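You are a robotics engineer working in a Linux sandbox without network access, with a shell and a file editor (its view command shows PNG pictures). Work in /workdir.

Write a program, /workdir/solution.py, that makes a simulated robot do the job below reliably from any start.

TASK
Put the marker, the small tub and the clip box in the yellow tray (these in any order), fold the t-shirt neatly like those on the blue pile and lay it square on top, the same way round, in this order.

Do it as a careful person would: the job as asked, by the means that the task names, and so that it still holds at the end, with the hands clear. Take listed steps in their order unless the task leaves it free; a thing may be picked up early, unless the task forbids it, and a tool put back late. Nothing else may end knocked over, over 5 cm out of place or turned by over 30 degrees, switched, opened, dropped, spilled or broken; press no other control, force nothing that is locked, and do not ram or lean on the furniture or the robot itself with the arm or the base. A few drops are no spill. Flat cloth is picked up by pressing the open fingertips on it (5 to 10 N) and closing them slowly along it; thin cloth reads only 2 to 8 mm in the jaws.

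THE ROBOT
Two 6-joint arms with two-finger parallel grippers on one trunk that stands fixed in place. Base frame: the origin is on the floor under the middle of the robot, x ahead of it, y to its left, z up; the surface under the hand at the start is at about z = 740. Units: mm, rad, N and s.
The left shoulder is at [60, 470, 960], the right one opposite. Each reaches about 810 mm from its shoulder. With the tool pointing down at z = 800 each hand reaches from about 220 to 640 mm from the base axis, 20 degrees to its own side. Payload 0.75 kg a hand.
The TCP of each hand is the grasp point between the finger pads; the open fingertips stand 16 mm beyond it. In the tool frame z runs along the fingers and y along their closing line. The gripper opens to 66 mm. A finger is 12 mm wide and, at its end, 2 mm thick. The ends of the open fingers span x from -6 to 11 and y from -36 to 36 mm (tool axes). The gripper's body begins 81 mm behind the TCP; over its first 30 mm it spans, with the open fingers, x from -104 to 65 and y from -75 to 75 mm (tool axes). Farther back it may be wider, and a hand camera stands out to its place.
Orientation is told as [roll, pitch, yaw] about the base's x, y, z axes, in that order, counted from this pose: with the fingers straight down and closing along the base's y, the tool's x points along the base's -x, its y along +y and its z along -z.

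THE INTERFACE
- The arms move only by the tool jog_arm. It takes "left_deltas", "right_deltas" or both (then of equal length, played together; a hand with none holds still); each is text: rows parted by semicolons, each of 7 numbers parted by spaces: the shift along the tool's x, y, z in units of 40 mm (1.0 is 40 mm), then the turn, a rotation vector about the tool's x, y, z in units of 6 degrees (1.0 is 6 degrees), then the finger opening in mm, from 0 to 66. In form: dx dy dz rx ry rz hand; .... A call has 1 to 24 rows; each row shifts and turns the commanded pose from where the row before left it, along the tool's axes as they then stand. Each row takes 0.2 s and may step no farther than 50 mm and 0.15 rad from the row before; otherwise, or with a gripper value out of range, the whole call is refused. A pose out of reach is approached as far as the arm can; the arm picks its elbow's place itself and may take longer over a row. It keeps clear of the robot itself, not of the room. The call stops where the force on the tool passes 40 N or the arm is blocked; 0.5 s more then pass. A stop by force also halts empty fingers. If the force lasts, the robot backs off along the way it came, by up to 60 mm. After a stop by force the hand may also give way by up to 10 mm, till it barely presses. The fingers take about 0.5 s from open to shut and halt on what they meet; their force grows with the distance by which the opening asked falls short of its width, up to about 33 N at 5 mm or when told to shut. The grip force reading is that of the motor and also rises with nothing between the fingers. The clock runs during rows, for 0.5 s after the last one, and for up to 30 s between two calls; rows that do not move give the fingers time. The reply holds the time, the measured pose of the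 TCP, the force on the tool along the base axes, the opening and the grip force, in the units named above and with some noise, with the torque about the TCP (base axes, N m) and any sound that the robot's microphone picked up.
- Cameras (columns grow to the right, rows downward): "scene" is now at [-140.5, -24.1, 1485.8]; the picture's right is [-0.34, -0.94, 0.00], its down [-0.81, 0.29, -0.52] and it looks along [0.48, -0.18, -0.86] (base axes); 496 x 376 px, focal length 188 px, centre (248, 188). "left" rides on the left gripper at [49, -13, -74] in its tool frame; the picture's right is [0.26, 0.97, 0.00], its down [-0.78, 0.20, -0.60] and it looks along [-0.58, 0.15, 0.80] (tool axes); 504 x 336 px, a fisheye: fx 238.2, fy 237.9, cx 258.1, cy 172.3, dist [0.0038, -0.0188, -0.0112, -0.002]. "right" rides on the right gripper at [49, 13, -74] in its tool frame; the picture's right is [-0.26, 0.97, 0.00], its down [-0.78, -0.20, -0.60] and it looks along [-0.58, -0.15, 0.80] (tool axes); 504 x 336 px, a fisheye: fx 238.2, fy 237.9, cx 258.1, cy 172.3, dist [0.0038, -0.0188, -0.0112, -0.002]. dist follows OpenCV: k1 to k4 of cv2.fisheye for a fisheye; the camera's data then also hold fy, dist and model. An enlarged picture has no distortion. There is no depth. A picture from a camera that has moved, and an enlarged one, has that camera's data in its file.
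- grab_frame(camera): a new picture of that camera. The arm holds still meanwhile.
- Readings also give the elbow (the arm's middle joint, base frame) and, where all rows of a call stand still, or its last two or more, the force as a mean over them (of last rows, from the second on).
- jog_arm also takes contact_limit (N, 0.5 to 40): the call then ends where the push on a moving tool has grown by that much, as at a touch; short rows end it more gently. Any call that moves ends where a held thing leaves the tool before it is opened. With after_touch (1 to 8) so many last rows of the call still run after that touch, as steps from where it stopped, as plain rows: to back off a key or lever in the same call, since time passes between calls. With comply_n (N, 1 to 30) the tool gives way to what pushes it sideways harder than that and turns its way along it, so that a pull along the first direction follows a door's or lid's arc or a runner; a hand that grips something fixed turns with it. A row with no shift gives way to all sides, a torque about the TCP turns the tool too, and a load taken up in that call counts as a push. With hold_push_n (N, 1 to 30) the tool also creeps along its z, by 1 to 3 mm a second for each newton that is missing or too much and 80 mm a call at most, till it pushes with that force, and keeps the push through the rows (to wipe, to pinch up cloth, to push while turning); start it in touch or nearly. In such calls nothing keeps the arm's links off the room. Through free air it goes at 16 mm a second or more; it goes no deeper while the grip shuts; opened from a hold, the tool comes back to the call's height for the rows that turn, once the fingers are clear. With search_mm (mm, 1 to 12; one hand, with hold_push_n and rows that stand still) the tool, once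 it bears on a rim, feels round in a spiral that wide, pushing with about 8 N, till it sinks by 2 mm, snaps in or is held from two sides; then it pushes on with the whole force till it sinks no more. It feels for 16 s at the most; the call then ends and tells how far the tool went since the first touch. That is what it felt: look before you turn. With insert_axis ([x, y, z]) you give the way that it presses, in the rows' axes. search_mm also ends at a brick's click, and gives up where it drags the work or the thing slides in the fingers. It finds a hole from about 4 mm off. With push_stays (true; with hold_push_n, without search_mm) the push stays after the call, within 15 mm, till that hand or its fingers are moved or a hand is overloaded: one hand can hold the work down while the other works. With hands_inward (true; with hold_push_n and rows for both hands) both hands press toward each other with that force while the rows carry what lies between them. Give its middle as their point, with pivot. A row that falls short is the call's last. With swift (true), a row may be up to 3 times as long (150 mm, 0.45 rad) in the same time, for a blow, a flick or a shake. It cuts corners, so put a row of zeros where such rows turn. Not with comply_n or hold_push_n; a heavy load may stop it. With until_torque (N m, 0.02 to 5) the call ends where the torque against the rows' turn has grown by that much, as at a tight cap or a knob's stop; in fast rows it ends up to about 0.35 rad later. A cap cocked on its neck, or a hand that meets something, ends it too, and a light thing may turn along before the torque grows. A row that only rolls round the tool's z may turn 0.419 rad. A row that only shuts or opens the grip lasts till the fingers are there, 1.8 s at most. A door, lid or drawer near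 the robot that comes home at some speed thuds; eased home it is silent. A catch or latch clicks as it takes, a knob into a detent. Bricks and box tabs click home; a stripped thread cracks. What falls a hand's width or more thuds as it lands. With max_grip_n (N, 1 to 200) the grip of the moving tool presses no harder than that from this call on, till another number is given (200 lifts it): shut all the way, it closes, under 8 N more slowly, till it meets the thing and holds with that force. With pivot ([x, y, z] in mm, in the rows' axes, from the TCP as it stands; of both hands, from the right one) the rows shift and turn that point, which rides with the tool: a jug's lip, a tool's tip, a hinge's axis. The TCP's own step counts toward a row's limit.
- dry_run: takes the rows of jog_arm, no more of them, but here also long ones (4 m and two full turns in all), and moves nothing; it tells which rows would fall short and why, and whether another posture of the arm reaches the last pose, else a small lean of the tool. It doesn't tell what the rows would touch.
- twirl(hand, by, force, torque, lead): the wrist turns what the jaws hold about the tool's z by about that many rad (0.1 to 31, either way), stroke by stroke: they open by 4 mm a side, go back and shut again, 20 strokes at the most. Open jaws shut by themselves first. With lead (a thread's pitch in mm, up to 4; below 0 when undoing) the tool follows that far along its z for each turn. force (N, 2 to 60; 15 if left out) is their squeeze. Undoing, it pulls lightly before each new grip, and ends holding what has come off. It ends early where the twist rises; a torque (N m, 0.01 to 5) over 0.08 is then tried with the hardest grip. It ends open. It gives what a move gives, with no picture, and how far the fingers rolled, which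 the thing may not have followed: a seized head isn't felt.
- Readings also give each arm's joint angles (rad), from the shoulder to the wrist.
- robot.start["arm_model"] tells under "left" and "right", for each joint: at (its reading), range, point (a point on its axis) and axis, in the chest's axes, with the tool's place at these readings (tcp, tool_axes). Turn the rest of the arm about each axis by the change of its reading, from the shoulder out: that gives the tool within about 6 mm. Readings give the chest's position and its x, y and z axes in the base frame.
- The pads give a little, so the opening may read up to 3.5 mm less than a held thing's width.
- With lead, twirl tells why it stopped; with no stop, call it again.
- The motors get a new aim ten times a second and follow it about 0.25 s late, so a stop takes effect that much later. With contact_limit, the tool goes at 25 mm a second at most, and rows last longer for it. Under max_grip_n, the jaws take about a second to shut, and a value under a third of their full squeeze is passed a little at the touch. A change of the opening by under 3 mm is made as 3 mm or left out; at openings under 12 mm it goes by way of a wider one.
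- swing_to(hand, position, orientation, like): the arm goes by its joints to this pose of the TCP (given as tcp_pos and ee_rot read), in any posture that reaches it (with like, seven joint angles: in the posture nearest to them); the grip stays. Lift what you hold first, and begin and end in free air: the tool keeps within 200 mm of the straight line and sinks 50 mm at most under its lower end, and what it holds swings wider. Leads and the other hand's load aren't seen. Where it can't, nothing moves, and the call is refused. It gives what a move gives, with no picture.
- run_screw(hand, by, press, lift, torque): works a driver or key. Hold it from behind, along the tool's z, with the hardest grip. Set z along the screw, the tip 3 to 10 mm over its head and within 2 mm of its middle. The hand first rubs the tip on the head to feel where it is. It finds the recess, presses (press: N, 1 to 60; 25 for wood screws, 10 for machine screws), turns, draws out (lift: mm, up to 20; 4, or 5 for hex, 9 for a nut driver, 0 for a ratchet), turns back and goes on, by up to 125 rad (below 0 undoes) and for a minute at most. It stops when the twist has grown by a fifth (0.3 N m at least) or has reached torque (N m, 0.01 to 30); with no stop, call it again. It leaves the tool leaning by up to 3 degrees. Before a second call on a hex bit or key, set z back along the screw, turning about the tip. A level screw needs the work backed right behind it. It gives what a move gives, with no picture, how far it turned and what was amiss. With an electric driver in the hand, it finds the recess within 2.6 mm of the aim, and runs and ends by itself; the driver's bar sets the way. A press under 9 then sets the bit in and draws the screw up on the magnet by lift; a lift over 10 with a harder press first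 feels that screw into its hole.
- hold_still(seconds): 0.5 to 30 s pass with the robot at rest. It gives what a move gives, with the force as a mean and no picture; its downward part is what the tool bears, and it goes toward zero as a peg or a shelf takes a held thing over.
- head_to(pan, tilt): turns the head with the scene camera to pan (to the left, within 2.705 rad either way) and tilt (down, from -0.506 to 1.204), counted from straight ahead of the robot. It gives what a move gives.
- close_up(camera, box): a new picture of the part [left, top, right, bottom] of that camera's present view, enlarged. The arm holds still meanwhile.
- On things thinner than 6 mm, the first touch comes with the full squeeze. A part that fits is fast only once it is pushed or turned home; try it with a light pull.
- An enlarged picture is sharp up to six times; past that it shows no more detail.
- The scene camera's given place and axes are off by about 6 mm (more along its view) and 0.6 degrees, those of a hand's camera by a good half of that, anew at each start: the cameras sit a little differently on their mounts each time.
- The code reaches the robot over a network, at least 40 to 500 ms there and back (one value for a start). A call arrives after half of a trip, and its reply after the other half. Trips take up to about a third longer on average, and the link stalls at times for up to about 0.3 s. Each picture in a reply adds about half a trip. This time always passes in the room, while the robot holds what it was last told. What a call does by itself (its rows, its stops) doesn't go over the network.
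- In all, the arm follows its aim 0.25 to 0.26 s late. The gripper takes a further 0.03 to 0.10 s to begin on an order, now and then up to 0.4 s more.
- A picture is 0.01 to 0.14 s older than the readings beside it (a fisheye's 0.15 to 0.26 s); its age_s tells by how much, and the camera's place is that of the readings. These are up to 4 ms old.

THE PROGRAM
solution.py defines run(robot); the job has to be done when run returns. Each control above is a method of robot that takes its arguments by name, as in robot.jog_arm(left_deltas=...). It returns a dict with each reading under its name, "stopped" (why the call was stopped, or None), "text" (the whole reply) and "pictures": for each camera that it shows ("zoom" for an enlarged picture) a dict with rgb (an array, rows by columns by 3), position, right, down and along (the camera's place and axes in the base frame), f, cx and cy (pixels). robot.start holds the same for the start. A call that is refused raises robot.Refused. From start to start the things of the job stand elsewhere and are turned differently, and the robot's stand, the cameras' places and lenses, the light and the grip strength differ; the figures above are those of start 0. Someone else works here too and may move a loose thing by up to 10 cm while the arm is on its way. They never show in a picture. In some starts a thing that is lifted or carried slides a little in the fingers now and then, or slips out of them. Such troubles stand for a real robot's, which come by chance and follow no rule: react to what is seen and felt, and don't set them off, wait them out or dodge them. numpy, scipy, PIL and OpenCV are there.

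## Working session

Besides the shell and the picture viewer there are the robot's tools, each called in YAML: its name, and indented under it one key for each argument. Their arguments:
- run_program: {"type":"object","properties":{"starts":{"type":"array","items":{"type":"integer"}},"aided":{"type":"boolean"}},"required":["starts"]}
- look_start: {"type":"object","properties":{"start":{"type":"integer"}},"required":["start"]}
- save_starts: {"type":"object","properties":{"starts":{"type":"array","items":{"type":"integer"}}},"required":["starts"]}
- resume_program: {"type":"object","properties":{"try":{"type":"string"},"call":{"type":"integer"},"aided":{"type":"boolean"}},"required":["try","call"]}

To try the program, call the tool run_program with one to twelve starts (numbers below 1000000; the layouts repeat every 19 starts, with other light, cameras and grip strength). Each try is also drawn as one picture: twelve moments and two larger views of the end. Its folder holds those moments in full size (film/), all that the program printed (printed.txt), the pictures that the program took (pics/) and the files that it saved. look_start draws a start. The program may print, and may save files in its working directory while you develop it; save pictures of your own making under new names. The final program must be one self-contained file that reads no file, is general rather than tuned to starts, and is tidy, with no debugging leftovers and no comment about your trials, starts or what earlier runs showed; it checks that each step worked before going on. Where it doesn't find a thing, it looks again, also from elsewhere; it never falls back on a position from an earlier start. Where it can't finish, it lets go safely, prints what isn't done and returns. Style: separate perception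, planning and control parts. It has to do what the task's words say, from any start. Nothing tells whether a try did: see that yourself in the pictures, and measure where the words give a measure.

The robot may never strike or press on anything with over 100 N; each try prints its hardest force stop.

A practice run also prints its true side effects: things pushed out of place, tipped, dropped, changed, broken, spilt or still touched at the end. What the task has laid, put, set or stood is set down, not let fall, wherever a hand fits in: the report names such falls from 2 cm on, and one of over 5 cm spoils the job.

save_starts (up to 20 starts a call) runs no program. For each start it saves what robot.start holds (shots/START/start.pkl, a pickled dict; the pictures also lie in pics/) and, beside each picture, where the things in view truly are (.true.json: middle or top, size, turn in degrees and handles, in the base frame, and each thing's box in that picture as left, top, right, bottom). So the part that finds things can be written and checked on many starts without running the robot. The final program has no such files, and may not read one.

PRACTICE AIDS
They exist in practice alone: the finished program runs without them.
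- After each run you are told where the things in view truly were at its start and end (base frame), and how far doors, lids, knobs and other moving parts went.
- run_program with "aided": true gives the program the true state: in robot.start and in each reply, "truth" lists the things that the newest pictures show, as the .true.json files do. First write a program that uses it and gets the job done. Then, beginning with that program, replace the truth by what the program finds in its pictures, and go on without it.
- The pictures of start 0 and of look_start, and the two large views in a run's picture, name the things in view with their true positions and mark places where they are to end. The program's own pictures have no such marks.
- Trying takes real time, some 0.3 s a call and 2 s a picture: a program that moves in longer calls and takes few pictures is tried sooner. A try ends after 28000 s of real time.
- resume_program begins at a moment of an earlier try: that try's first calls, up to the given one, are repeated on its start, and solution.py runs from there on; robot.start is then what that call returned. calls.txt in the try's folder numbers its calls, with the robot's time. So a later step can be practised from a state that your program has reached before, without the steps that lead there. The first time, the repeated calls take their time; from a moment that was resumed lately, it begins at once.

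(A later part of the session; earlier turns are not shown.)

```bash
cd /workdir && cat p/e_steps.py
```

```text
# ---------------------------------------------------------------- control: the tray and the small things

class Tidying:
    """Fills the tray, and slides it out of the shirt's way and back."""

    def __init__(self, body):
        self.body = body
        self.home = None

    def find(self, kind, near=(520, 180), radius=450):
        """Looks with the scene camera, then with the hands out of its way, then with the left hand's camera."""
        body = self.body
        frame = locate(kind, body.look(near, radius))
        if frame:
            return frame
        body.shift([LEFT], vec(0, 0, max(TABLE + 150 - body.tip(LEFT)[2], 0)))
        body.park(aside=[LEFT])
        for xy in ((480, 200), (700, 380), (650, -50)):
            frame = frame or locate(kind, body.look(xy, 400))
        for xy in ((420, 250), (600, 300), (600, 100), (420, 50)):
            if not frame:
                body.move({LEFT: [(at(xy, 260), -30, UPRIGHT)]}, speed=400)
                frame = locate(kind, body.look_from(LEFT))
        if not frame:
            raise Failure(f'the {kind.name} is not to be seen')
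        return frame

    def hover(self, item, frame, others):
        """Follows the thing from above until it has lain still for two looks; gives the grasp."""
        body, still = self.body, 0
        grasp = plan_grasp(item, frame, others)
        body.travel({LEFT: [grasp.above(160)]}, 450, opening=item.opening)
        for _ in range(8):
            if not still:
                body.move({LEFT: [grasp.above(90)]})
            body.fingers([LEFT])
            seen = locate(item.kind, body.look_from(LEFT)) or self.find(item.kind)
            still = still + 1 if seen.near(frame, 4 if still else 12, 180 if item.kind is TUB else 8, 180) else 0
            if not still:
                grasp = plan_grasp(item, seen, others)
            else:
                grasp = replace(grasp, xy=grasp.xy + seen.origin - frame.origin)
            frame = seen
            if still == 2:
                break
        return grasp

    def holds(self, item):
        return abs(self.body.width(LEFT) - item.width) < 7

    def lower(self, grasp, over, height, speed):
        """Sets the hand right at the first height and lowers it to the second.  Tells whether nothing stopped it."""
        body = self.body
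        body.move({LEFT: [grasp.above(over)]}, speed=150)
        body.settle([LEFT])
        if not body.move({LEFT: [grasp.above(height)]}, speed=speed):
            return False
        tip, axes = body.pose(LEFT)
        if tip[2] - TABLE - abs(axes[2, 1]) * body.width(LEFT) / 2 > height + 3:
            body.settle([LEFT], tries=1)
        return True

    def put_in(self, item, frame, others):
        """One try; whether it worked shows at the next look."""
        body = self.body
        grasp = self.hover(item, frame, others)
        if self.lower(grasp, item.kind.heights[1] + 22, item.height, 100):
            body.fingers([LEFT], 0, rows=1, max_grip_n=15)
        height = body.tip(LEFT)[2] - TABLE
        if self.holds(item) and body.move({LEFT: [grasp.above(height + 80)]}, speed=150):
            goal = grasp
            with suppress(Failure):
                goal = plan_set_down(item, grasp, self.find(TRAY))
            if self.holds(item) and body.move({LEFT: [goal.above(height + 75)]}, speed=200) and self.holds(item):
                self.lower(goal, height + 42, height + TRAY_FLOOR - 2, 60)
        self.release()

    def release(self):
        body = self.body
        body.fingers([LEFT], min(body.width(LEFT) + 14, OPEN))
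        arm = body.arms[LEFT]
        body.move({LEFT: [(arm.tip - 25 * arm.axes[:, 2],), (at(arm.tip - 25 * arm.axes[:, 2], 140),)]})
        body.park()

    def fill(self):
        for rounds_left in range(7, -1, -1):
            camera = self.body.look((520, 180), 450)
            places = {kind: locate(kind, camera) or self.find(kind) for kind in (TRAY, TUB, BOX, MARKER)}
            outside = [item for item in ITEMS if not lies_in(places[TRAY], item.kind, places[item.kind])]
            if not outside:
                return
            if rounds_left:
                frame = places.pop(outside[0].kind)
                self.put_in(outside[0], frame, places.items())
        raise Failure(f'the {outside[0].kind.name} could not be put in the tray')

    def slide(self, goal):
        """Takes the tray by its left wall and slides it to the goal."""
        body = self.body
        for tries_left in range(4, -1, -1):
            tray = self.find(TRAY, self.find(TRAY).origin, 250)
            if tray.near(goal, 12, 5, 180):
                return
            if not tries_left:
                raise Failure('the tray does not go to its place')
            yaw = wrap(tray.angle - 45, 180) + 45
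            handle = Frame(tray.origin, yaw).place(TRAY_HANDLE)
            body.travel({LEFT: [(at(handle, 130), yaw, UPRIGHT)]}, 400, opening=30)
            body.move({LEFT: [(at(handle, 60),)]})
            body.settle([LEFT])
            if body.move({LEFT: [(at(handle, 12),)]}, speed=100):
                body.fingers([LEFT], 0, rows=1, max_grip_n=200)
                if 1 < body.width(LEFT) < 7:
                    body.move({LEFT: [(at(goal.place(TRAY_HANDLE), 14), goal.angle)]}, speed=120)
                    body.settle([LEFT], within=5, tries=1)
            self.release()

    def clear_away(self):
        self.home = self.find(TRAY)
        self.slide(TRAY_ASIDE)

    def put_back(self):
        if not self.home:
            return
        way = np.linspace(TRAY_ASIDE.origin, self.home.origin, 30)
        if is_blue(TABLE_MAP.view([self.body.look((520, 180), 450)]))[tuple(TABLE_MAP.cell(way).T[::-1].astype(int))].sum() > 2:
            raise Failure('the t-shirt lies in its way')
        self.slide(self.home)


# ---------------------------------------------------------------- control: the pile

class Pile:
    """Keeps track of the pile by the print on top of it, draws it between the hands and pushes it back."""

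    def __init__(self, body):
        self.body = body
        self.home = self.frame = None
        self.print_height, self.from_print = PILE_HEIGHT - 5, ((0, PILE_LENGTH / 2), 0.0)

    def prints(self, cameras):
        return find_prints(TABLE_MAP, TABLE_MAP.view(cameras, TABLE + self.print_height))

    def candidates(self, cameras):
        frames = [frame.moved(*self.from_print) for frame in self.prints(cameras)]
        return [frame for frame in frames if abs(wrap(frame.angle)) < 60]

    def find(self, near=None):
        """The pile's frame, with its origin in the middle."""
        body = self.body
        body.park(aside=[RIGHT] if near is None or near[1] < -400 else [])
        found = [] if near is None else self.candidates([body.look(near, 320)])
        if not found:
            body.park(aside=HANDS)
            found = self.candidates(body.survey())
        if not found:
            raise Failure('the pile is not to be seen')
        self.frame = min(found, key=lambda frame: frame.origin[1])
        self.home = self.home or self.frame
        return self.frame

    def covered_by(self, shirt, height):
        """From now on the pile is known by the print of the shirt that lies on it."""
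        self.print_height, self.from_print = height, (shirt.local(self.frame.origin), self.frame.angle - shirt.angle)

    def footprint(self, margin):
        return np.all(abs(self.frame.local(TABLE_MAP.xy)) < vec(PILE_HALF, PILE_LENGTH / 2) + margin, -1)

    def fetch(self):
        self.find(self.frame.origin)
        for tries in range(5):
            if self.frame.near(PILE_BETWEEN, *((15, 4) if tries < 2 else (25, 8))):
                return
            if tries < 4:
                both = self.frame.near(PILE_BETWEEN, 70, 45)
                grips = {LEFT: (90, 110), RIGHT: (-60, -70)} if both else {RIGHT: (106, 45)}
                self.body.drag(*plan_drawing(self.frame, PILE_BETWEEN, grips), PILE_HEIGHT, 12)
                self.find(PILE_BETWEEN.origin)
        raise Failure('the pile does not come between the hands')

    def push(self, hand, path):
        body = self.body

        def pose(frame, back, height):
            return at(frame.place((back, 0)), height), frame.angle - 90, -28 * frame.axes[0]

        askew = max(abs(tool_pose(hand, *pose(frame, 0, 12))[2, 1]) for frame in path)
        body.travel({hand: [pose(path[0], 50, 180)]}, 450, opening=OPEN if askew < 0.08 else 14)
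        body.move({hand: [pose(path[0], 42, 45)]})
        body.settle([hand], within=4)
        if body.move({hand: [pose(path[0], 40, 12)]}, speed=100):
            body.settle([hand], tries=1)
            body.move({hand: [pose(frame, 0, 13) for frame in path]}, speed=110)
        arm = body.arms[hand]
        body.move({hand: [(arm.tip + vec(*path[-1].axes[0] * 30, 8),), (arm.tip + vec(*path[-1].axes[0] * 45, 180),)]})

    def put_back(self):
        if not self.home:
            return
        self.find(self.frame.origin)
        for _ in range(6):
            way = self.frame.local(self.home.origin)
            if way[0] > -15 or norm(way) < 25:
                break
            hand = LEFT if self.frame.origin[1] > -215 else RIGHT
            path, end = plan_push(self.frame, self.home, self.frame.origin[1] + 270 if hand == LEFT else 1000)
            self.push(hand, path)
            self.find(end.origin)
        if not self.frame.near(self.home, 40, 22):
            raise Failure('the pile is not back in its place')


# ---------------------------------------------------------------- control: the shirt

class Folding:
    """Shakes the shirt out, folds it across and lays it on the pile."""

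    def __init__(self, body, pile):
        self.body, self.pile = body, pile

    def see(self, height, angle=None):
        """The cloth, and the shirt's frame if it lies face up with its collar toward about that angle."""
        body = self.body
        body.park()
        rgb = TABLE_MAP.view([body.look((500, y), 420) for y in (-300, 250)], TABLE + height)
        cloth = Cloth(TABLE_MAP, rgb, self.pile.footprint(25))
        for shirt in find_prints(TABLE_MAP, rgb) if angle else []:
            if abs(wrap(shirt.angle - angle)) < 35:
                return cloth, Frame(shirt.origin, angle + wrap(shirt.angle - angle))
        return cloth, None

    def pinch(self, holds, enough, onward=None, clear=28, push=10):
        """Pinches the cloth up at the holds.  A hand that gets less than enough between its fingers tries again,
        by onward farther on.  Gives the holds as they were taken."""
        body, holds, hands = self.body, dict(holds), list(holds)
        body.approach(holds, 110)
        for tries_left, push in ((2, push), (1, 12), (0, 12)):
            body.above({hand: holds[hand] for hand in hands}, clear)
            body.settle(hands)
            body.above({hand: holds[hand] for hand in hands}, 2, speed=100)
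            pressing = dict(hold_push_n=push, insert_axis=body.down(hands))
            for _ in range(3):
                before = {hand: body.tip(hand)[2] for hand in hands}
                body.fingers(hands, rows=3, **pressing)
                if all(body.state[hand + '_force'][2] > 0.6 * push or before[hand] - body.tip(hand)[2] < 1.5 for hand in hands):
                    break
            body.fingers(hands, 0, max_grip_n=200, **pressing)
            hands = [hand for hand in hands if body.width(hand) < enough[hand]]
            if not hands or not tries_left:
                break
            body.fingers(hands, 64)
            body.shift(hands, vec(0, 0, clear), speed=80)
            body.resync(hands)
            for hand in hands:
                holds[hand] = replace(holds[hand], xy=holds[hand].xy + (onward or {}).get(hand, 0))
        body.shift(HANDS, vec(0, 0, LIFT), speed=80)
        body.resync(HANDS)
        self.check_hold()
        return holds

    def check_hold(self):
        if min(self.body.width(hand) for hand in HANDS) < 1.2:
            raise Mishap('the t-shirt is not in both hands')

    def carry(self, paths, speed, exact=True):
        done = self.body.travel(paths, speed, exact=exact)
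        self.check_hold()
        if not done:
            raise Mishap('the hands were stopped with the t-shirt')

    def let_go(self, opening, away=(0, 0)):
        """Draws the fingers out of the cloth lengthwise, so that they do not scoop it up."""
        body = self.body
        body.fingers(HANDS, opening)
        clear = {hand: arm.tip - 45 * arm.axes[:, 2] + vec(*away, 15) for hand, arm in body.arms.items()}
        body.move({hand: [(tip,), (tip + vec(*away, 85),)] for hand, tip in clear.items()}, speed=200)

    def put_down(self):
        """Draws whatever the hands still hold onto the table and lays it down there."""
        body = self.body
        for hand in HANDS:
            if body.width(hand) < 1.2:
                body.fingers([hand], 40)
                body.shift([hand], vec(0, 0, max(TABLE + 200 - body.tip(hand)[2], 0)))
        holding = [hand for hand in HANDS if body.arms[hand].opening == 0]
        if len(holding) == 1:
            body.park(hands=set(HANDS) - set(holding))
            side = SIDE[holding[0]]
            body.move({holding[0]: [(at((450, 150 * side), 660), 0, UPRIGHT), (at((620, 200 * side), 420),),
                                    (at((560, 300 * side), 200),)]})
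        if holding:
            middle = np.mean([body.tip(hand) for hand in holding], 0)
            body.shift(holding, vec(np.clip(middle[0], 450, 560) - middle[0], 0, 0))
            floor = 90 if self.pile.frame and self.pile.frame.origin[1] > -450 else 50
            body.shift(holding, vec(0, 0, TABLE + floor - min(body.tip(hand)[2] for hand in holding)), speed=150)
            body.fingers(holding, 40)
            body.shift(holding, vec(0, 0, 140))

    def shake_out(self):
        holds = self.pinch(plan_shaking_holds(self.see(4)[0]), {LEFT: 1.5, RIGHT: 1.5}, clear=35)
        for paths, speed in zip(plan_shaking(holds), (320, 240, 240)):
            self.carry(paths, speed, exact=False)
        self.let_go(40, (-8, 0))

    def smooth(self):
        """Draws the wrinkles out of the open shirt; gives its frame."""
        for tries_left in (2, 1, 0):
            cloth, shirt = self.see(4, 100)
            if not shirt:
                break
            hem = cloth.lower_edge(shirt)
            shorter_side = min(SMOOTHING_LINES, key=hem)
            lack = SHIRT_LENGTH - hem(shorter_side)
            if -25 < lack < (SMOOTH if tries_left else 70):
                return shirt
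            if not tries_left or not 0 < lack < 130:
                break
            self.body.drag(*plan_smoothing(shirt, hem, shorter_side), 4, 8)
        raise Mishap('the t-shirt does not lie open and smooth')

    def fold_across(self, shirt):
        turn, draw = plan_cross_fold(shirt, self.pinch(plan_cross_holds(shirt), {LEFT: 2.8, RIGHT: 2.8}))
        self.carry(turn, 220)
        self.body.fingers(HANDS)
        self.carry(draw, 170)
        self.let_go(22)
        self.see_folded()

    def see_folded(self):
        """The frame of the cross-folded shirt and the line of its fold."""
        cloth, shirt = self.see(8, 180)
        if shirt:
            fold = cloth.lower_edge(shirt)
            if abs(fold(0) - PILE_LENGTH) < 50:
                return shirt, fold
        raise Mishap('the t-shirt is not folded across')

    def lay_on_pile(self):
        body, pile = self.body, self.pile
        shirt, fold = self.see_folded()
        holds = self.pinch(plan_side_holds(shirt, fold), {LEFT: 2.6, RIGHT: 4.4}, {RIGHT: 18 * shirt.axes[1]}, push=12)
        turn, lay = plan_laying(shirt, fold, holds, pile.frame)
        self.carry(turn, 200)
        body.fingers(HANDS, rows=3)
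        self.carry(lay, 155)
        self.let_go(22, 10 * pile.frame.axes[0])
        body.park()
        height = PILE_HEIGHT + 20
        rgb = TABLE_MAP.view([body.look(at(pile.frame.origin, height), 320)], TABLE + height)
        for laid in find_prints(TABLE_MAP, rgb):
            pile.covered_by(laid, height)
            if pile.frame.near(laid.moved((0, PILE_LENGTH / 2)), 30, 10):
                return
        raise Failure('the t-shirt does not lie square on the pile')

    def run(self):
        for tries_left in (2, 1, 0):
            try:
                self.shake_out()
                self.fold_across(self.smooth())
                break
            except Mishap:
                if not tries_left:
                    raise
                self.put_down()
        self.pile.fetch()
        self.lay_on_pile()


# ---------------------------------------------------------------- control: the job

def run(robot):
    body = Body(robot)
    tidying, pile = Tidying(body), Pile(body)
    folding = Folding(body, pile)

    def attempt(what, *steps):
        try:
            for step in steps:
                step()
            return True
        except (Failure, robot.Refused) as trouble:
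            print(f'Not done: {what} ({trouble}).')
            with suppress(Failure, robot.Refused):
                folding.put_down()
                body.park()
            return False

    if attempt('the three things are not all in the tray, and the t-shirt is not folded', body.calibrate, tidying.fill):
        attempt('the t-shirt is not folded neatly on the pile', pile.find, tidying.clear_away, folding.run)
        attempt('the pile is not where it stood', pile.put_back)
        attempt('the filled tray is not where it stood', tidying.put_back, tidying.fill)
```

```bash
cd /workdir && python3 tmp/t_fr3.py 027; python3 tmp/wid.py 027; python3 tmp/cross.py 027; ls runs/027_start57; grep -n "Tidying.slide" -A22 runs/027_start60/log.txt | tail -75 | cut -c1-260
```

```text
runs/027_start55 [[174.0, 75.0], [-215.0, 73.0], [-261.0, 103.0], [202.0, 111.0]]
runs/027_start56 [[162.0, 85.0], [-169.0, 64.0], [-267.0, 111.0], [261.0, 120.0]]
runs/027_start57 [[250.0, 102.0], [-136.0, 163.0], [-275.0, 111.0], [280.0, 116.0]]
runs/027_start58 [[174.0, 68.0], [-213.0, 56.0], [-243.0, 101.0], [285.0, 113.0]]
runs/027_start59 [[214.0, 75.0], [-188.0, 57.0], [-289.0, 109.0], [258.0, 107.0]]
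runs/027_start60 [[214.0, 90.0], [-222.0, 64.0], [-230.0, 93.0], [279.0, 122.0]]
runs/027_start61 [[213.0, 96.0], [-224.0, 69.0], [-253.0, 99.0], [247.0, 114.0]]
runs/027_start62 [[240.0, 83.0], [-241.0, 63.0], [-224.0, 96.0], [259.0, 121.0]]
runs/027_start63 [[150.0, 90.0], [-165.0, 135.0], [-263.0, 91.0], [269.0, 116.0]]
runs/027_start64 [[230.0, 98.0], [-115.0, 62.0], [-245.0, 88.0], [251.0, 107.0]]
runs/027_start65 [[215.0, 78.0], [-167.0, 49.0], [-274.0, 96.0], [247.0, 103.0]]
runs/027_start66 [[211.0, 91.0], [-215.0, 68.0], [-236.0, 95.0], [266.0, 122.0]]
027 55 fold 378 hemL [173.  76.] hemR [-216.   73.] pinch [119. 119.] z 753.0 F 15.0 R [6.8, 6.5, 6.5, 6.5, 6.1, 6.1, 6.1, 6.1] L [7.5, 7.5, 6.8, 6.8, 6.8, 6.5, 6.5, 6.8]
027 56 fold 376 hemL [161.  83.] hemR [-169.   64.] pinch [127. 113.] z 753.0 F 14.0 R [7.0, 6.7, 6.7, 6.7, 6.7, 6.7, 6.7, 6.7] L [7.3, 7.0, 6.4, 6.4, 6.2, 6.2, 6.2, 6.4]
027 57 fold 385 hemL [225. 100.] hemR [-137.  164.] pinch [123. 140.] z 749.0 F 15.0 R [6.6, 6.2, 6.2, 6.2, 5.9, 5.9, 5.9, 5.9] L [7.8, 7.4, 6.2, 6.2, 5.9, 5.5, 5.1, 5.1]
027 58 fold 373 hemL [174.  69.] hemR [-213.   55.] pinch [125. 111.] z 750.0 F 15.0 R [8.6, 7.6, 7.6, 7.6, 7.4, 7.4, 7.2, 7.7] L [6.8, 6.3, 5.9, 5.9, 5.0, 5.0, 4.9, 5.2]
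027 59 fold 376 hemL [213.  74.] hemR [-188.   56.] pinch [124. 115.] z 749.0 F 14.0 R [8.1, 7.9, 6.7, 6.7, 6.5, 6.5, 6.5, 6.5] L [5.9, 5.8, 5.7, 5.7, 5.7, 5.6, 5.5, 5.6]
027 60 fold 383 hemL [214.  90.] hemR [-221.   64.] pinch [121. 131.] z 750.0 F 14.0 R [6.3, 6.1, 5.4, 5.4, 5.4, 5.2, 5.2, 5.2] L [6.0, 5.4, 4.3, 4.3, 4.0, 4.0, 3.8, 3.8]
027 61 fold 384 hemL [199.  95.] hemR [-224.   69.] pinch [122. 138.] z 749.0 F 14.0 R [6.8, 6.4, 6.4, 6.4, 6.2, 6.2, 6.0, 6.2] L [6.8, 5.0, 4.4, 4.4, 4.4, 4.4, 4.2, 4.2]
027 62 fold 378 hemL [234.  85.] hemR [-242.   63.] pinch [120. 122.] z 751.0 F 14.0 R [6.3, 6.0, 5.7, 5.7, 5.7, 5.7, 5.7, 5.4] L [6.6, 4.8, 4.5, 4.5, 4.5, 4.5, 4.5, 4.8]
027 63 fold 380 hemL [150.  90.] hemR [-165.  135.] pinch [122. 124.] z 751.0 F 14.0 R [6.8, 6.6, 6.0, 6.0, 6.0, 6.0, 6.0, 6.0] L [7.4, 7.2, 6.2, 6.2, 6.2, 6.0, 5.2, 5.4]
027 64 fold 372 hemL [226.  97.] hemR [-115.   62.] pinch [120. 131.] z 749.0 F 14.0 R [7.9, 7.3, 7.0, 7.0, 7.0, 6.9, 6.9, 7.0] L [5.0, 5.0, 4.5, 4.5, 4.3, 4.3, 4.2, 4.3]
027 65 fold 378 hemL [211.  79.] hemR [-167.   49.] pinch [123. 127.] z 746.0 F 14.0 R [7.0, 6.7, 6.1, 6.1, 5.8, 5.8, 5.8, 5.8] L [6.5, 5.2, 4.1, 4.1, 4.1, 4.0, 3.8, 4.0]
027 66 fold 379 hemL [211.  92.] hemR [-215.   69.] pinch [121. 128.] z 743.0 F 11.0 R [7.6, 7.1, 6.7, 6.7, 6.3, 6.3, 6.2, 6.2] L [6.2, 4.8, 4.1, 4.1, 3.9, 3.9, 3.8, 3.9]
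027 55 open [403 440  97] hem [677 676] L [-180  376] R [174 361] w 3.1 3.4 3.1 3.4 | end L [-177  359] 25 R [170 343] 23 fold [379 379] hemL [173  76] hemR [-216   73]
027 56 open [410 441  96] hem [683 675] L [-184  378] R [179 361] w 3.4 4.8 3.4 3.9 | end L [-177  347] 28 R [172 353] 28 fold [376 376] hemL [161  83] hemR [-169   64]
027 57 open [412 434  97] hem [672 671] L [-182  380] R [182 362] w 3.1 3.5 3.1 3.1 | end L [-179  361] 27 R [176 348] 30 fold [383 388] hemL [225 100] hemR [-137  164]
027 58 open [396 429  98] hem [682 682] L [-177  379] R [173 360] w 3.2 3.6 3.2 3.2 | end L [-176  345] 26 R [170 340] 30 fold [372 372] hemL [174  69] hemR [-213   55]
027 59 open [406 439  96] hem [676 678] L [-182  379] R [169 361] w 3.4 3.7 3.4 3.6 | end L [-177  340] 25 R [166 343] 28 fold [374 377] hemL [213  74] hemR [-188   56]
027 60 open [445 451  92] hem [671 671] L [-178  374] R [184 354] w 6.1 3.0 2.9 3.0 | end L [-178  358] 27 R [179 358] 30 fold [380 385] hemL [214  90] hemR [-221   64]
027 61 open [400 423  98] hem [671 674] L [-182  381] R [181 362] w 8.0 3.8 3.2 3.6 | end L [-180  360] 27 R [174 357] 31 fold [381 388] hemL [199  95] hemR [-224   69]
027 62 open [411 419  97] hem [674 674] L [-175  385] R [185 362] w 5.4 3.3 4.5 3.3 | end L [-177  349] 27 R [176 344] 28 fold [376 380] hemL [234  85] hemR [-242   63]
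027 63 open [399 438  97] hem [677 672] L [-185  382] R [169 359] w 3.6 4.2 3.6 3.6 | end L [-178  358] 26 R [166 355] 29 fold [379 382] hemL [150  90] hemR [-165  135]
027 64 open [415 431  96] hem [675 668] L [-177  375] R [181 361] w 5.4 3.9 5.0 3.8 | end L [-179  347] 27 R [174 352] 30 fold [359 384] hemL [226  97] hemR [-115   62]
027 65 open [413 442  95] hem [674 672] L [-177  375] R [174 360] w 4.1 3.4 4.0 3.2 | end L [-174  346] 25 R [171 345] 28 fold [373 383] hemL [211  79] hemR [-167   49]
027 66 open [404 422  98] hem [673 670] L [-180  380] R [183 361] w 6.9 4.1 3.1 3.8 | end L [-181  356] 29 R [172 358] 29 fold [377 383] hemL [211  92] hemR [-215   69]
calls.txt
film
film.png
log.txt
m01_cal.pkl
m02_pile.pkl
m03_see.pkl
m04_top.png
m05_see.pkl
m06_top.png
m07_see.pkl
m08_top.png
m09_pile.pkl
m10_pile.pkl
m11_see.pkl
m12_top.png
m13_phang.png
m14_phang.png
m15_phang.png
m16_phang.png
m17_final.pkl
m18_pile.pkl
m19_pile.pkl
m20_pile.pkl
m21_pile.pkl
m22_pile.pkl
pics
printed.txt
solution.py
96:## Tidying.slide (F(770,472;90.0)) call 110 t 101.9 real 127
97-## Tidying.find (tray) call 110 t 101.9 real 127
98-=> find F(353,236;-0.4)
99-## Tidying.find (tray, [353.4 235.8], 250) call 111 t 101.9 real 128
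100-=> find F(353,236;-0.3)
101-  #113 t=105.4 r=130 n=7 {'swift': True} L[352. 348. 866.] e[-2.  4. -4.] a[0. 1. 0.] F[-5.  2. -0.] w31.3 
102-  #114 t=106.4 r=131 n=2 {} L[355. 346. 799.] e[ 1.  2. -1.] a[0. 0. 0.] F[ 2. -0.  2.] w31.3 
103-  #115 t=107.6 r=132 n=3 {} L[352. 347. 750.] e[-2.  3. -2.] a[-0.  0.  0.] F[-1.  3.  3.] w31.2 
104-  #116 t=108.5 r=132 n=1 {'max_grip_n': 200} L[351. 347. 749.] e[-3.  3. -3.] a[0. 0. 0.] F[-3.  2.  3.] w2.4 
105-  #117 t=112.1 r=137 n=15 {} L[658. 470. 749.] e[-4. -2. -5.] a[-0.  1. -1.] F[ 1.  1. -2.] w2.5 
106-  #118 t=112.8 r=138 n=1 {} L[661. 471. 750.] e[-1. -1. -4.] a[-0.  1. -0.] F[ 7. -1.  6.] w2.5 
107-  #119 t=113.8 r=139 n=2 {} L[662. 472. 750.] e[-0. -0. -4.] a[-0.  0. -0.] F[ 3. -0.  0.] w16.5 
108-  #120 t=115.2 r=140 n=4 {} L[656. 474. 852.] e[ -4.   2. -28.] a[0. 3. 0.] F[ 1. -0. -2.] w16.5 
109-  #121 t=117.0 r=141 n=4 {'swift': True} L[346. 482. 973.] e[ 6.  2. -7.] a[-0.  1.  1.] F[ 4. -1.  1.] w16.5 R[ 332. -479.  978.] e[-8.  1. -2.] a[ 0.  1. -0.] F[-3.  1. -2.] w66.0 
110-## Tidying.find (tray) call 121 t 117.0 real 141
111-=> find F(768,475;89.4)
112-## Tidying.find (tray, [767.5 474.7], 250) call 122 t 117.0 real 142
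113-=> find F(768,475;89.7)
114-=> slide None
115-## Folding.shake_out () call 123 t 117.0 real 143
116-## Folding.see (4) call 123 t 117.0 real 143
117-=> see (<<run_path>.Cloth object at 0x7ff2ab117620>, None)
118-## Folding.pinch ({left:H(420,-2;-46;[ 3. -3.]), right:H(316,-399;-22;[-9.  4.])}, {left:1.5, right:1.5}) call 125 t 117.0 real 144
--
258:## Tidying.slide (F(353,236;-0.4)) call 237 t 296.8 real 1858
259-## Tidying.find (tray) call 237 t 296.8 real 1858
260-=> find F(768,474;89.7)
261-## Tidying.find (tray, [768.  474.4], 250) call 238 t 296.8 real 1859
262-=> find F(768,475;89.6)
263-  #240 t=299.4 r=1862 n=5 {'swift': True} L[657. 476. 861.] e[-3.  0. -9.] a[-0.  2. -0.] F[-5.  0.  1.] w29.8 
264-  #241 t=300.4 r=1863 n=2 {} L[657. 475. 797.] e[-3. -0. -3.] a[-0.  1. -0.] F[0. 0. 2.] w29.8 
265-  #242 t=301.2 r=1864 n=1 {} L[664. 477. 795.] e[ 4.  1. -5.] a[-0. -1.  0.] F[ 5. -0. -0.] w29.8 
266-  #243 t=302.1 r=1865 n=1 {} L[655. 476. 798.] e[-5.  0. -2.] a[ 0.  1. -0.] F[-5.  1.  0.] w29.8 
267-  #244 t=303.3 r=1866 n=3 {} L[658. 476. 759.] e[-2.  0.  7.] a[ 0.  0. -0.] F[ 1.  1. 10.] w30.6 
268-  #245 t=304.2 r=1867 n=1 {'max_grip_n': 200} L[659. 476. 772.] e[0. 0. 0.] a[0. 0. 0.] F[-9.  0.  0.] w0.0 stopped in row 1 (left hand): the force on the tool passed its limit at 40 N (the readings are from after the stop); the commanded pose is now the m
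269-  #246 t=305.4 r=1869 n=2 {} L[662. 476. 776.] e[2. 0. 4.] a[ 0. -0. -0.] F[-3. -0.  1.] w13.9 
270-  #247 t=306.6 r=1870 n=3 {} L[653. 476. 859.] e[ -3.  -0. -21.] a[ 0.  2. -0.] F[-0.  0. -3.] w13.9 
271-  #248 t=308.3 r=1872 n=4 {'swift': True} L[344. 478. 971.] e[ 4. -2. -9.] a[-0. -1.  0.] F[ 3. -1.  1.] w13.9 R[ 329. -485.  979.] e[-11.  -5.  -1.] a[-0.  1. -1.] F[-3.  2. -2.] w65.8 
272-## Tidying.find (tray) call 248 t 308.3 real 1872
273-=> find F(773,474;89.5)
274-## Tidying.find (tray, [773.4 474.2], 250) call 249 t 308.3 real 1872
275-=> find F(774,475;89.6)
276-  #251 t=310.6 r=1875 n=5 {'swift': True} L[664. 478. 878.] e[-1.  3.  8.] a[-0.  0. -0.] F[-6.  1.  0.] w30.0 
277-  #252 t=311.5 r=1876 n=2 {} L[665. 477. 808.] e[-0.  1.  8.] a[-0.  0.  0.] F[-3.  0.  2.] w30.0 
278-  #253 t=312.6 r=1877 n=1 {} L[673. 475. 807.] e[ 7. -1.  7.] a[-0. -2. -0.] F[1. 1. 0.] w30.0 
279-  #254 t=313.4 r=1878 n=1 {} L[664. 475. 801.] e[-1. -0.  1.] a[ 0. -0. -0.] F[-4.  0.  1.] w30.0 
280-  #255 t=314.7 r=1880 n=3 {} L[673. 475. 785.] e[ 7. -0. 33.] a[ 0. -2.  0.] F[-16.   0.  22.] w29.2 
--
315:!! Tidying slide Failure('the tray does not go to its place')
316-## Folding.put_down () call 283 t 342.8 real 1916
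317-=> put_down None
318-END 1916
```

View /workdir/tmp/a.png

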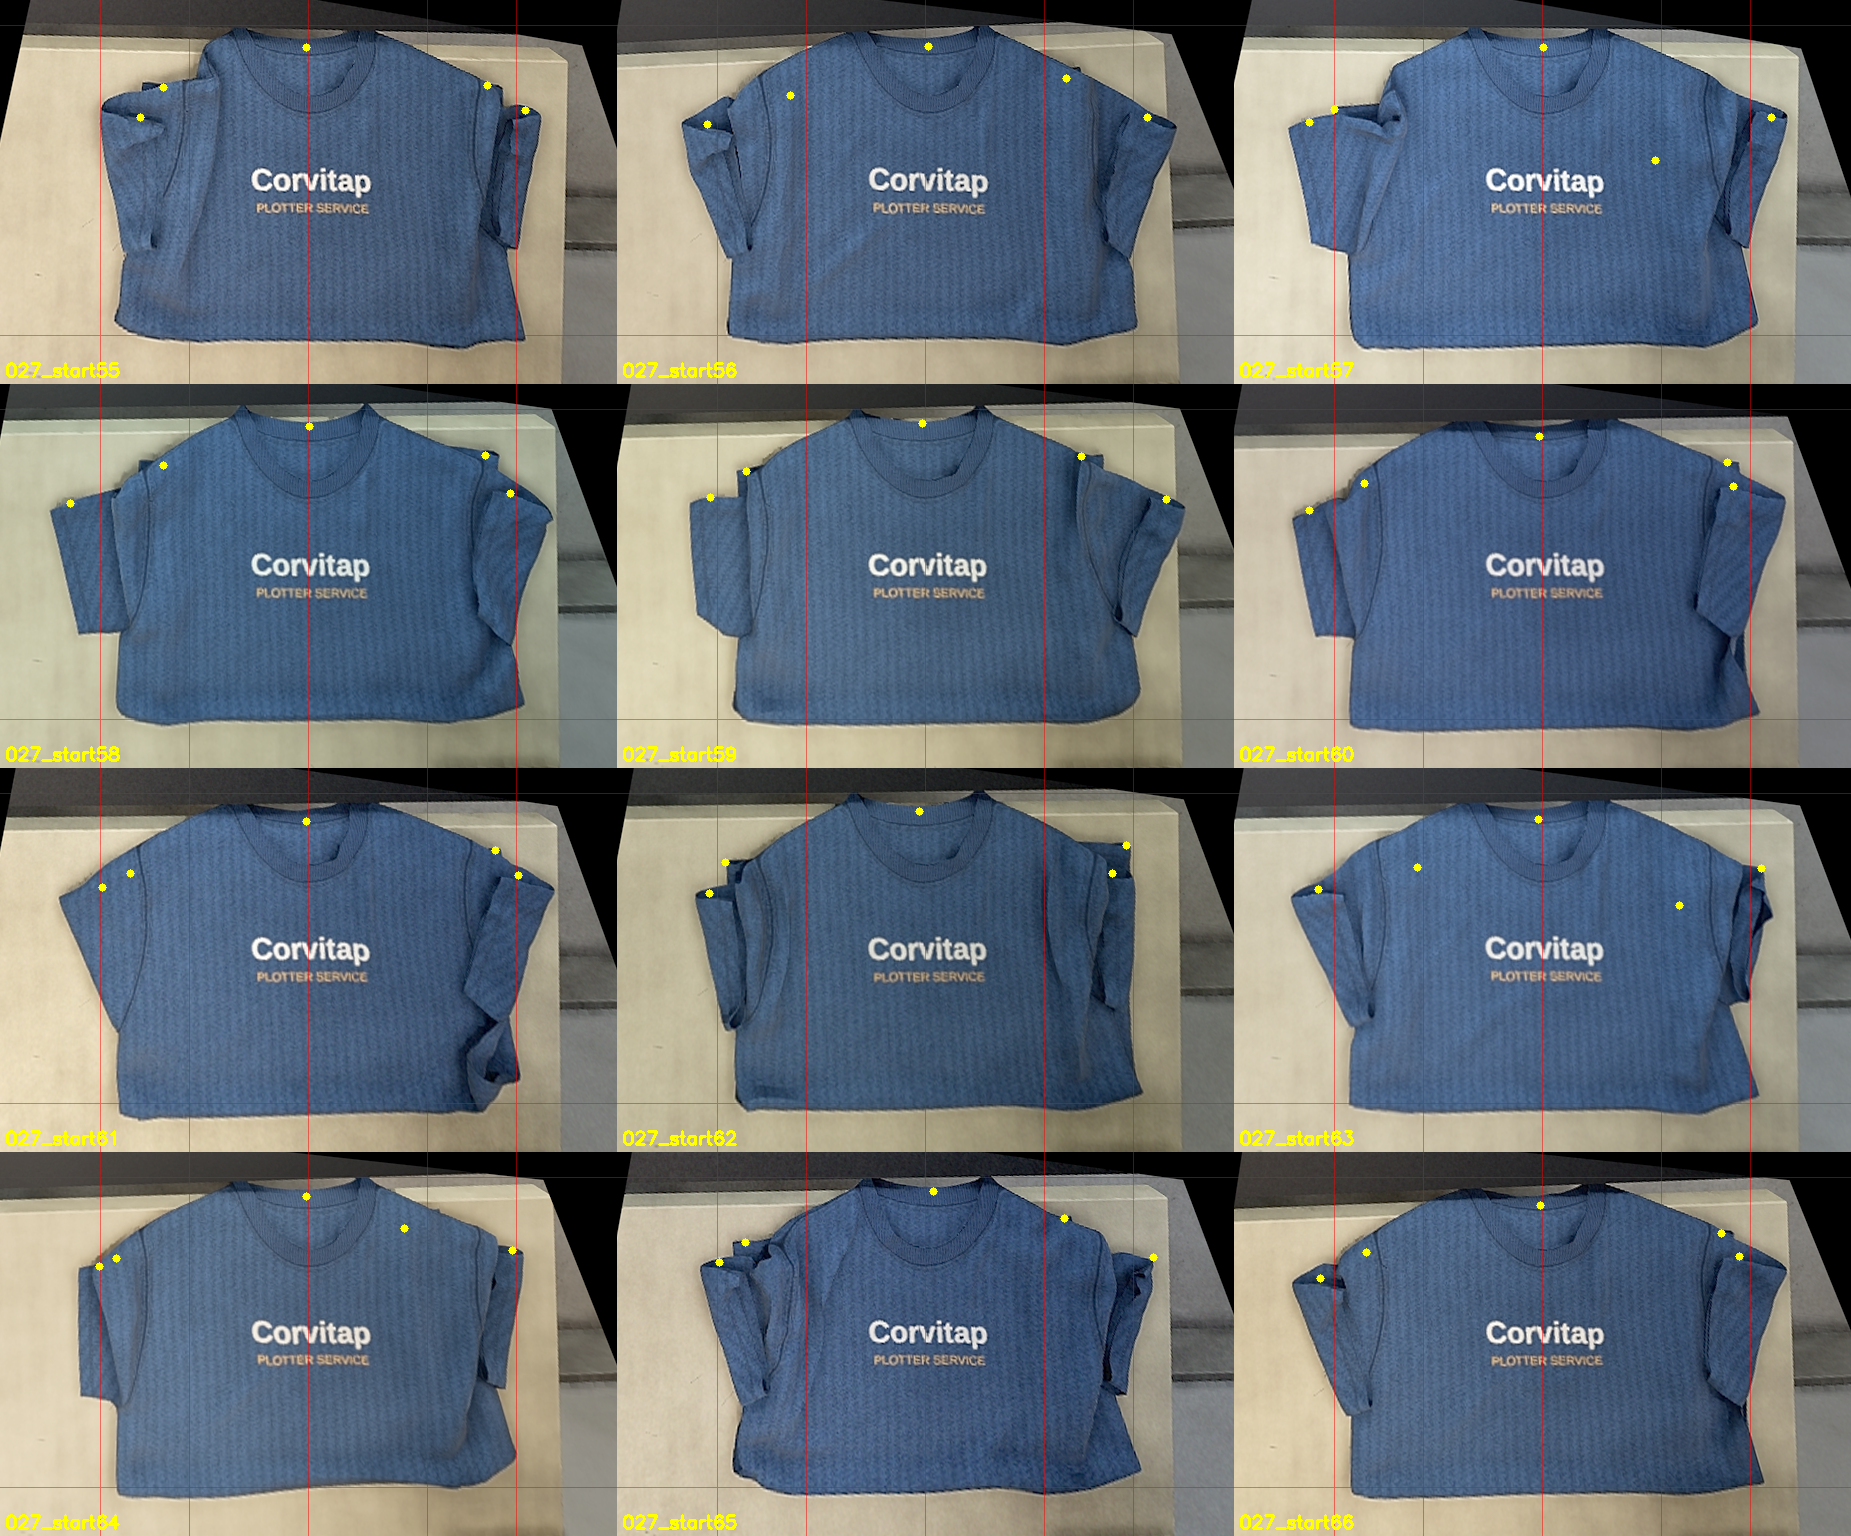

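```bash
cd /workdir && cat > tmp/ph.py <<'E'
import sys,glob,cv2,numpy as np
run=sys.argv[1]; rows=[]
for s in sys.argv[2:]:
    fs=sorted(glob.glob(f'runs/{run}_start{s}/m*_phang.png'))
    ims=[cv2.imread(f) for f in fs]
    ims=[cv2.resize(i[:, i.shape[1]//8:-i.shape[1]//8],(460,460)) for i in ims]
    r=np.hstack(ims); cv2.putText(r,s,(5,25),0,0.9,(0,255,255),2); rows.append(r)
cv2.imwrite('tmp/a.png',np.vstack(rows))
E
python3 tmp/ph.py 027 57 62 64 61
```

```text
(no output)
```

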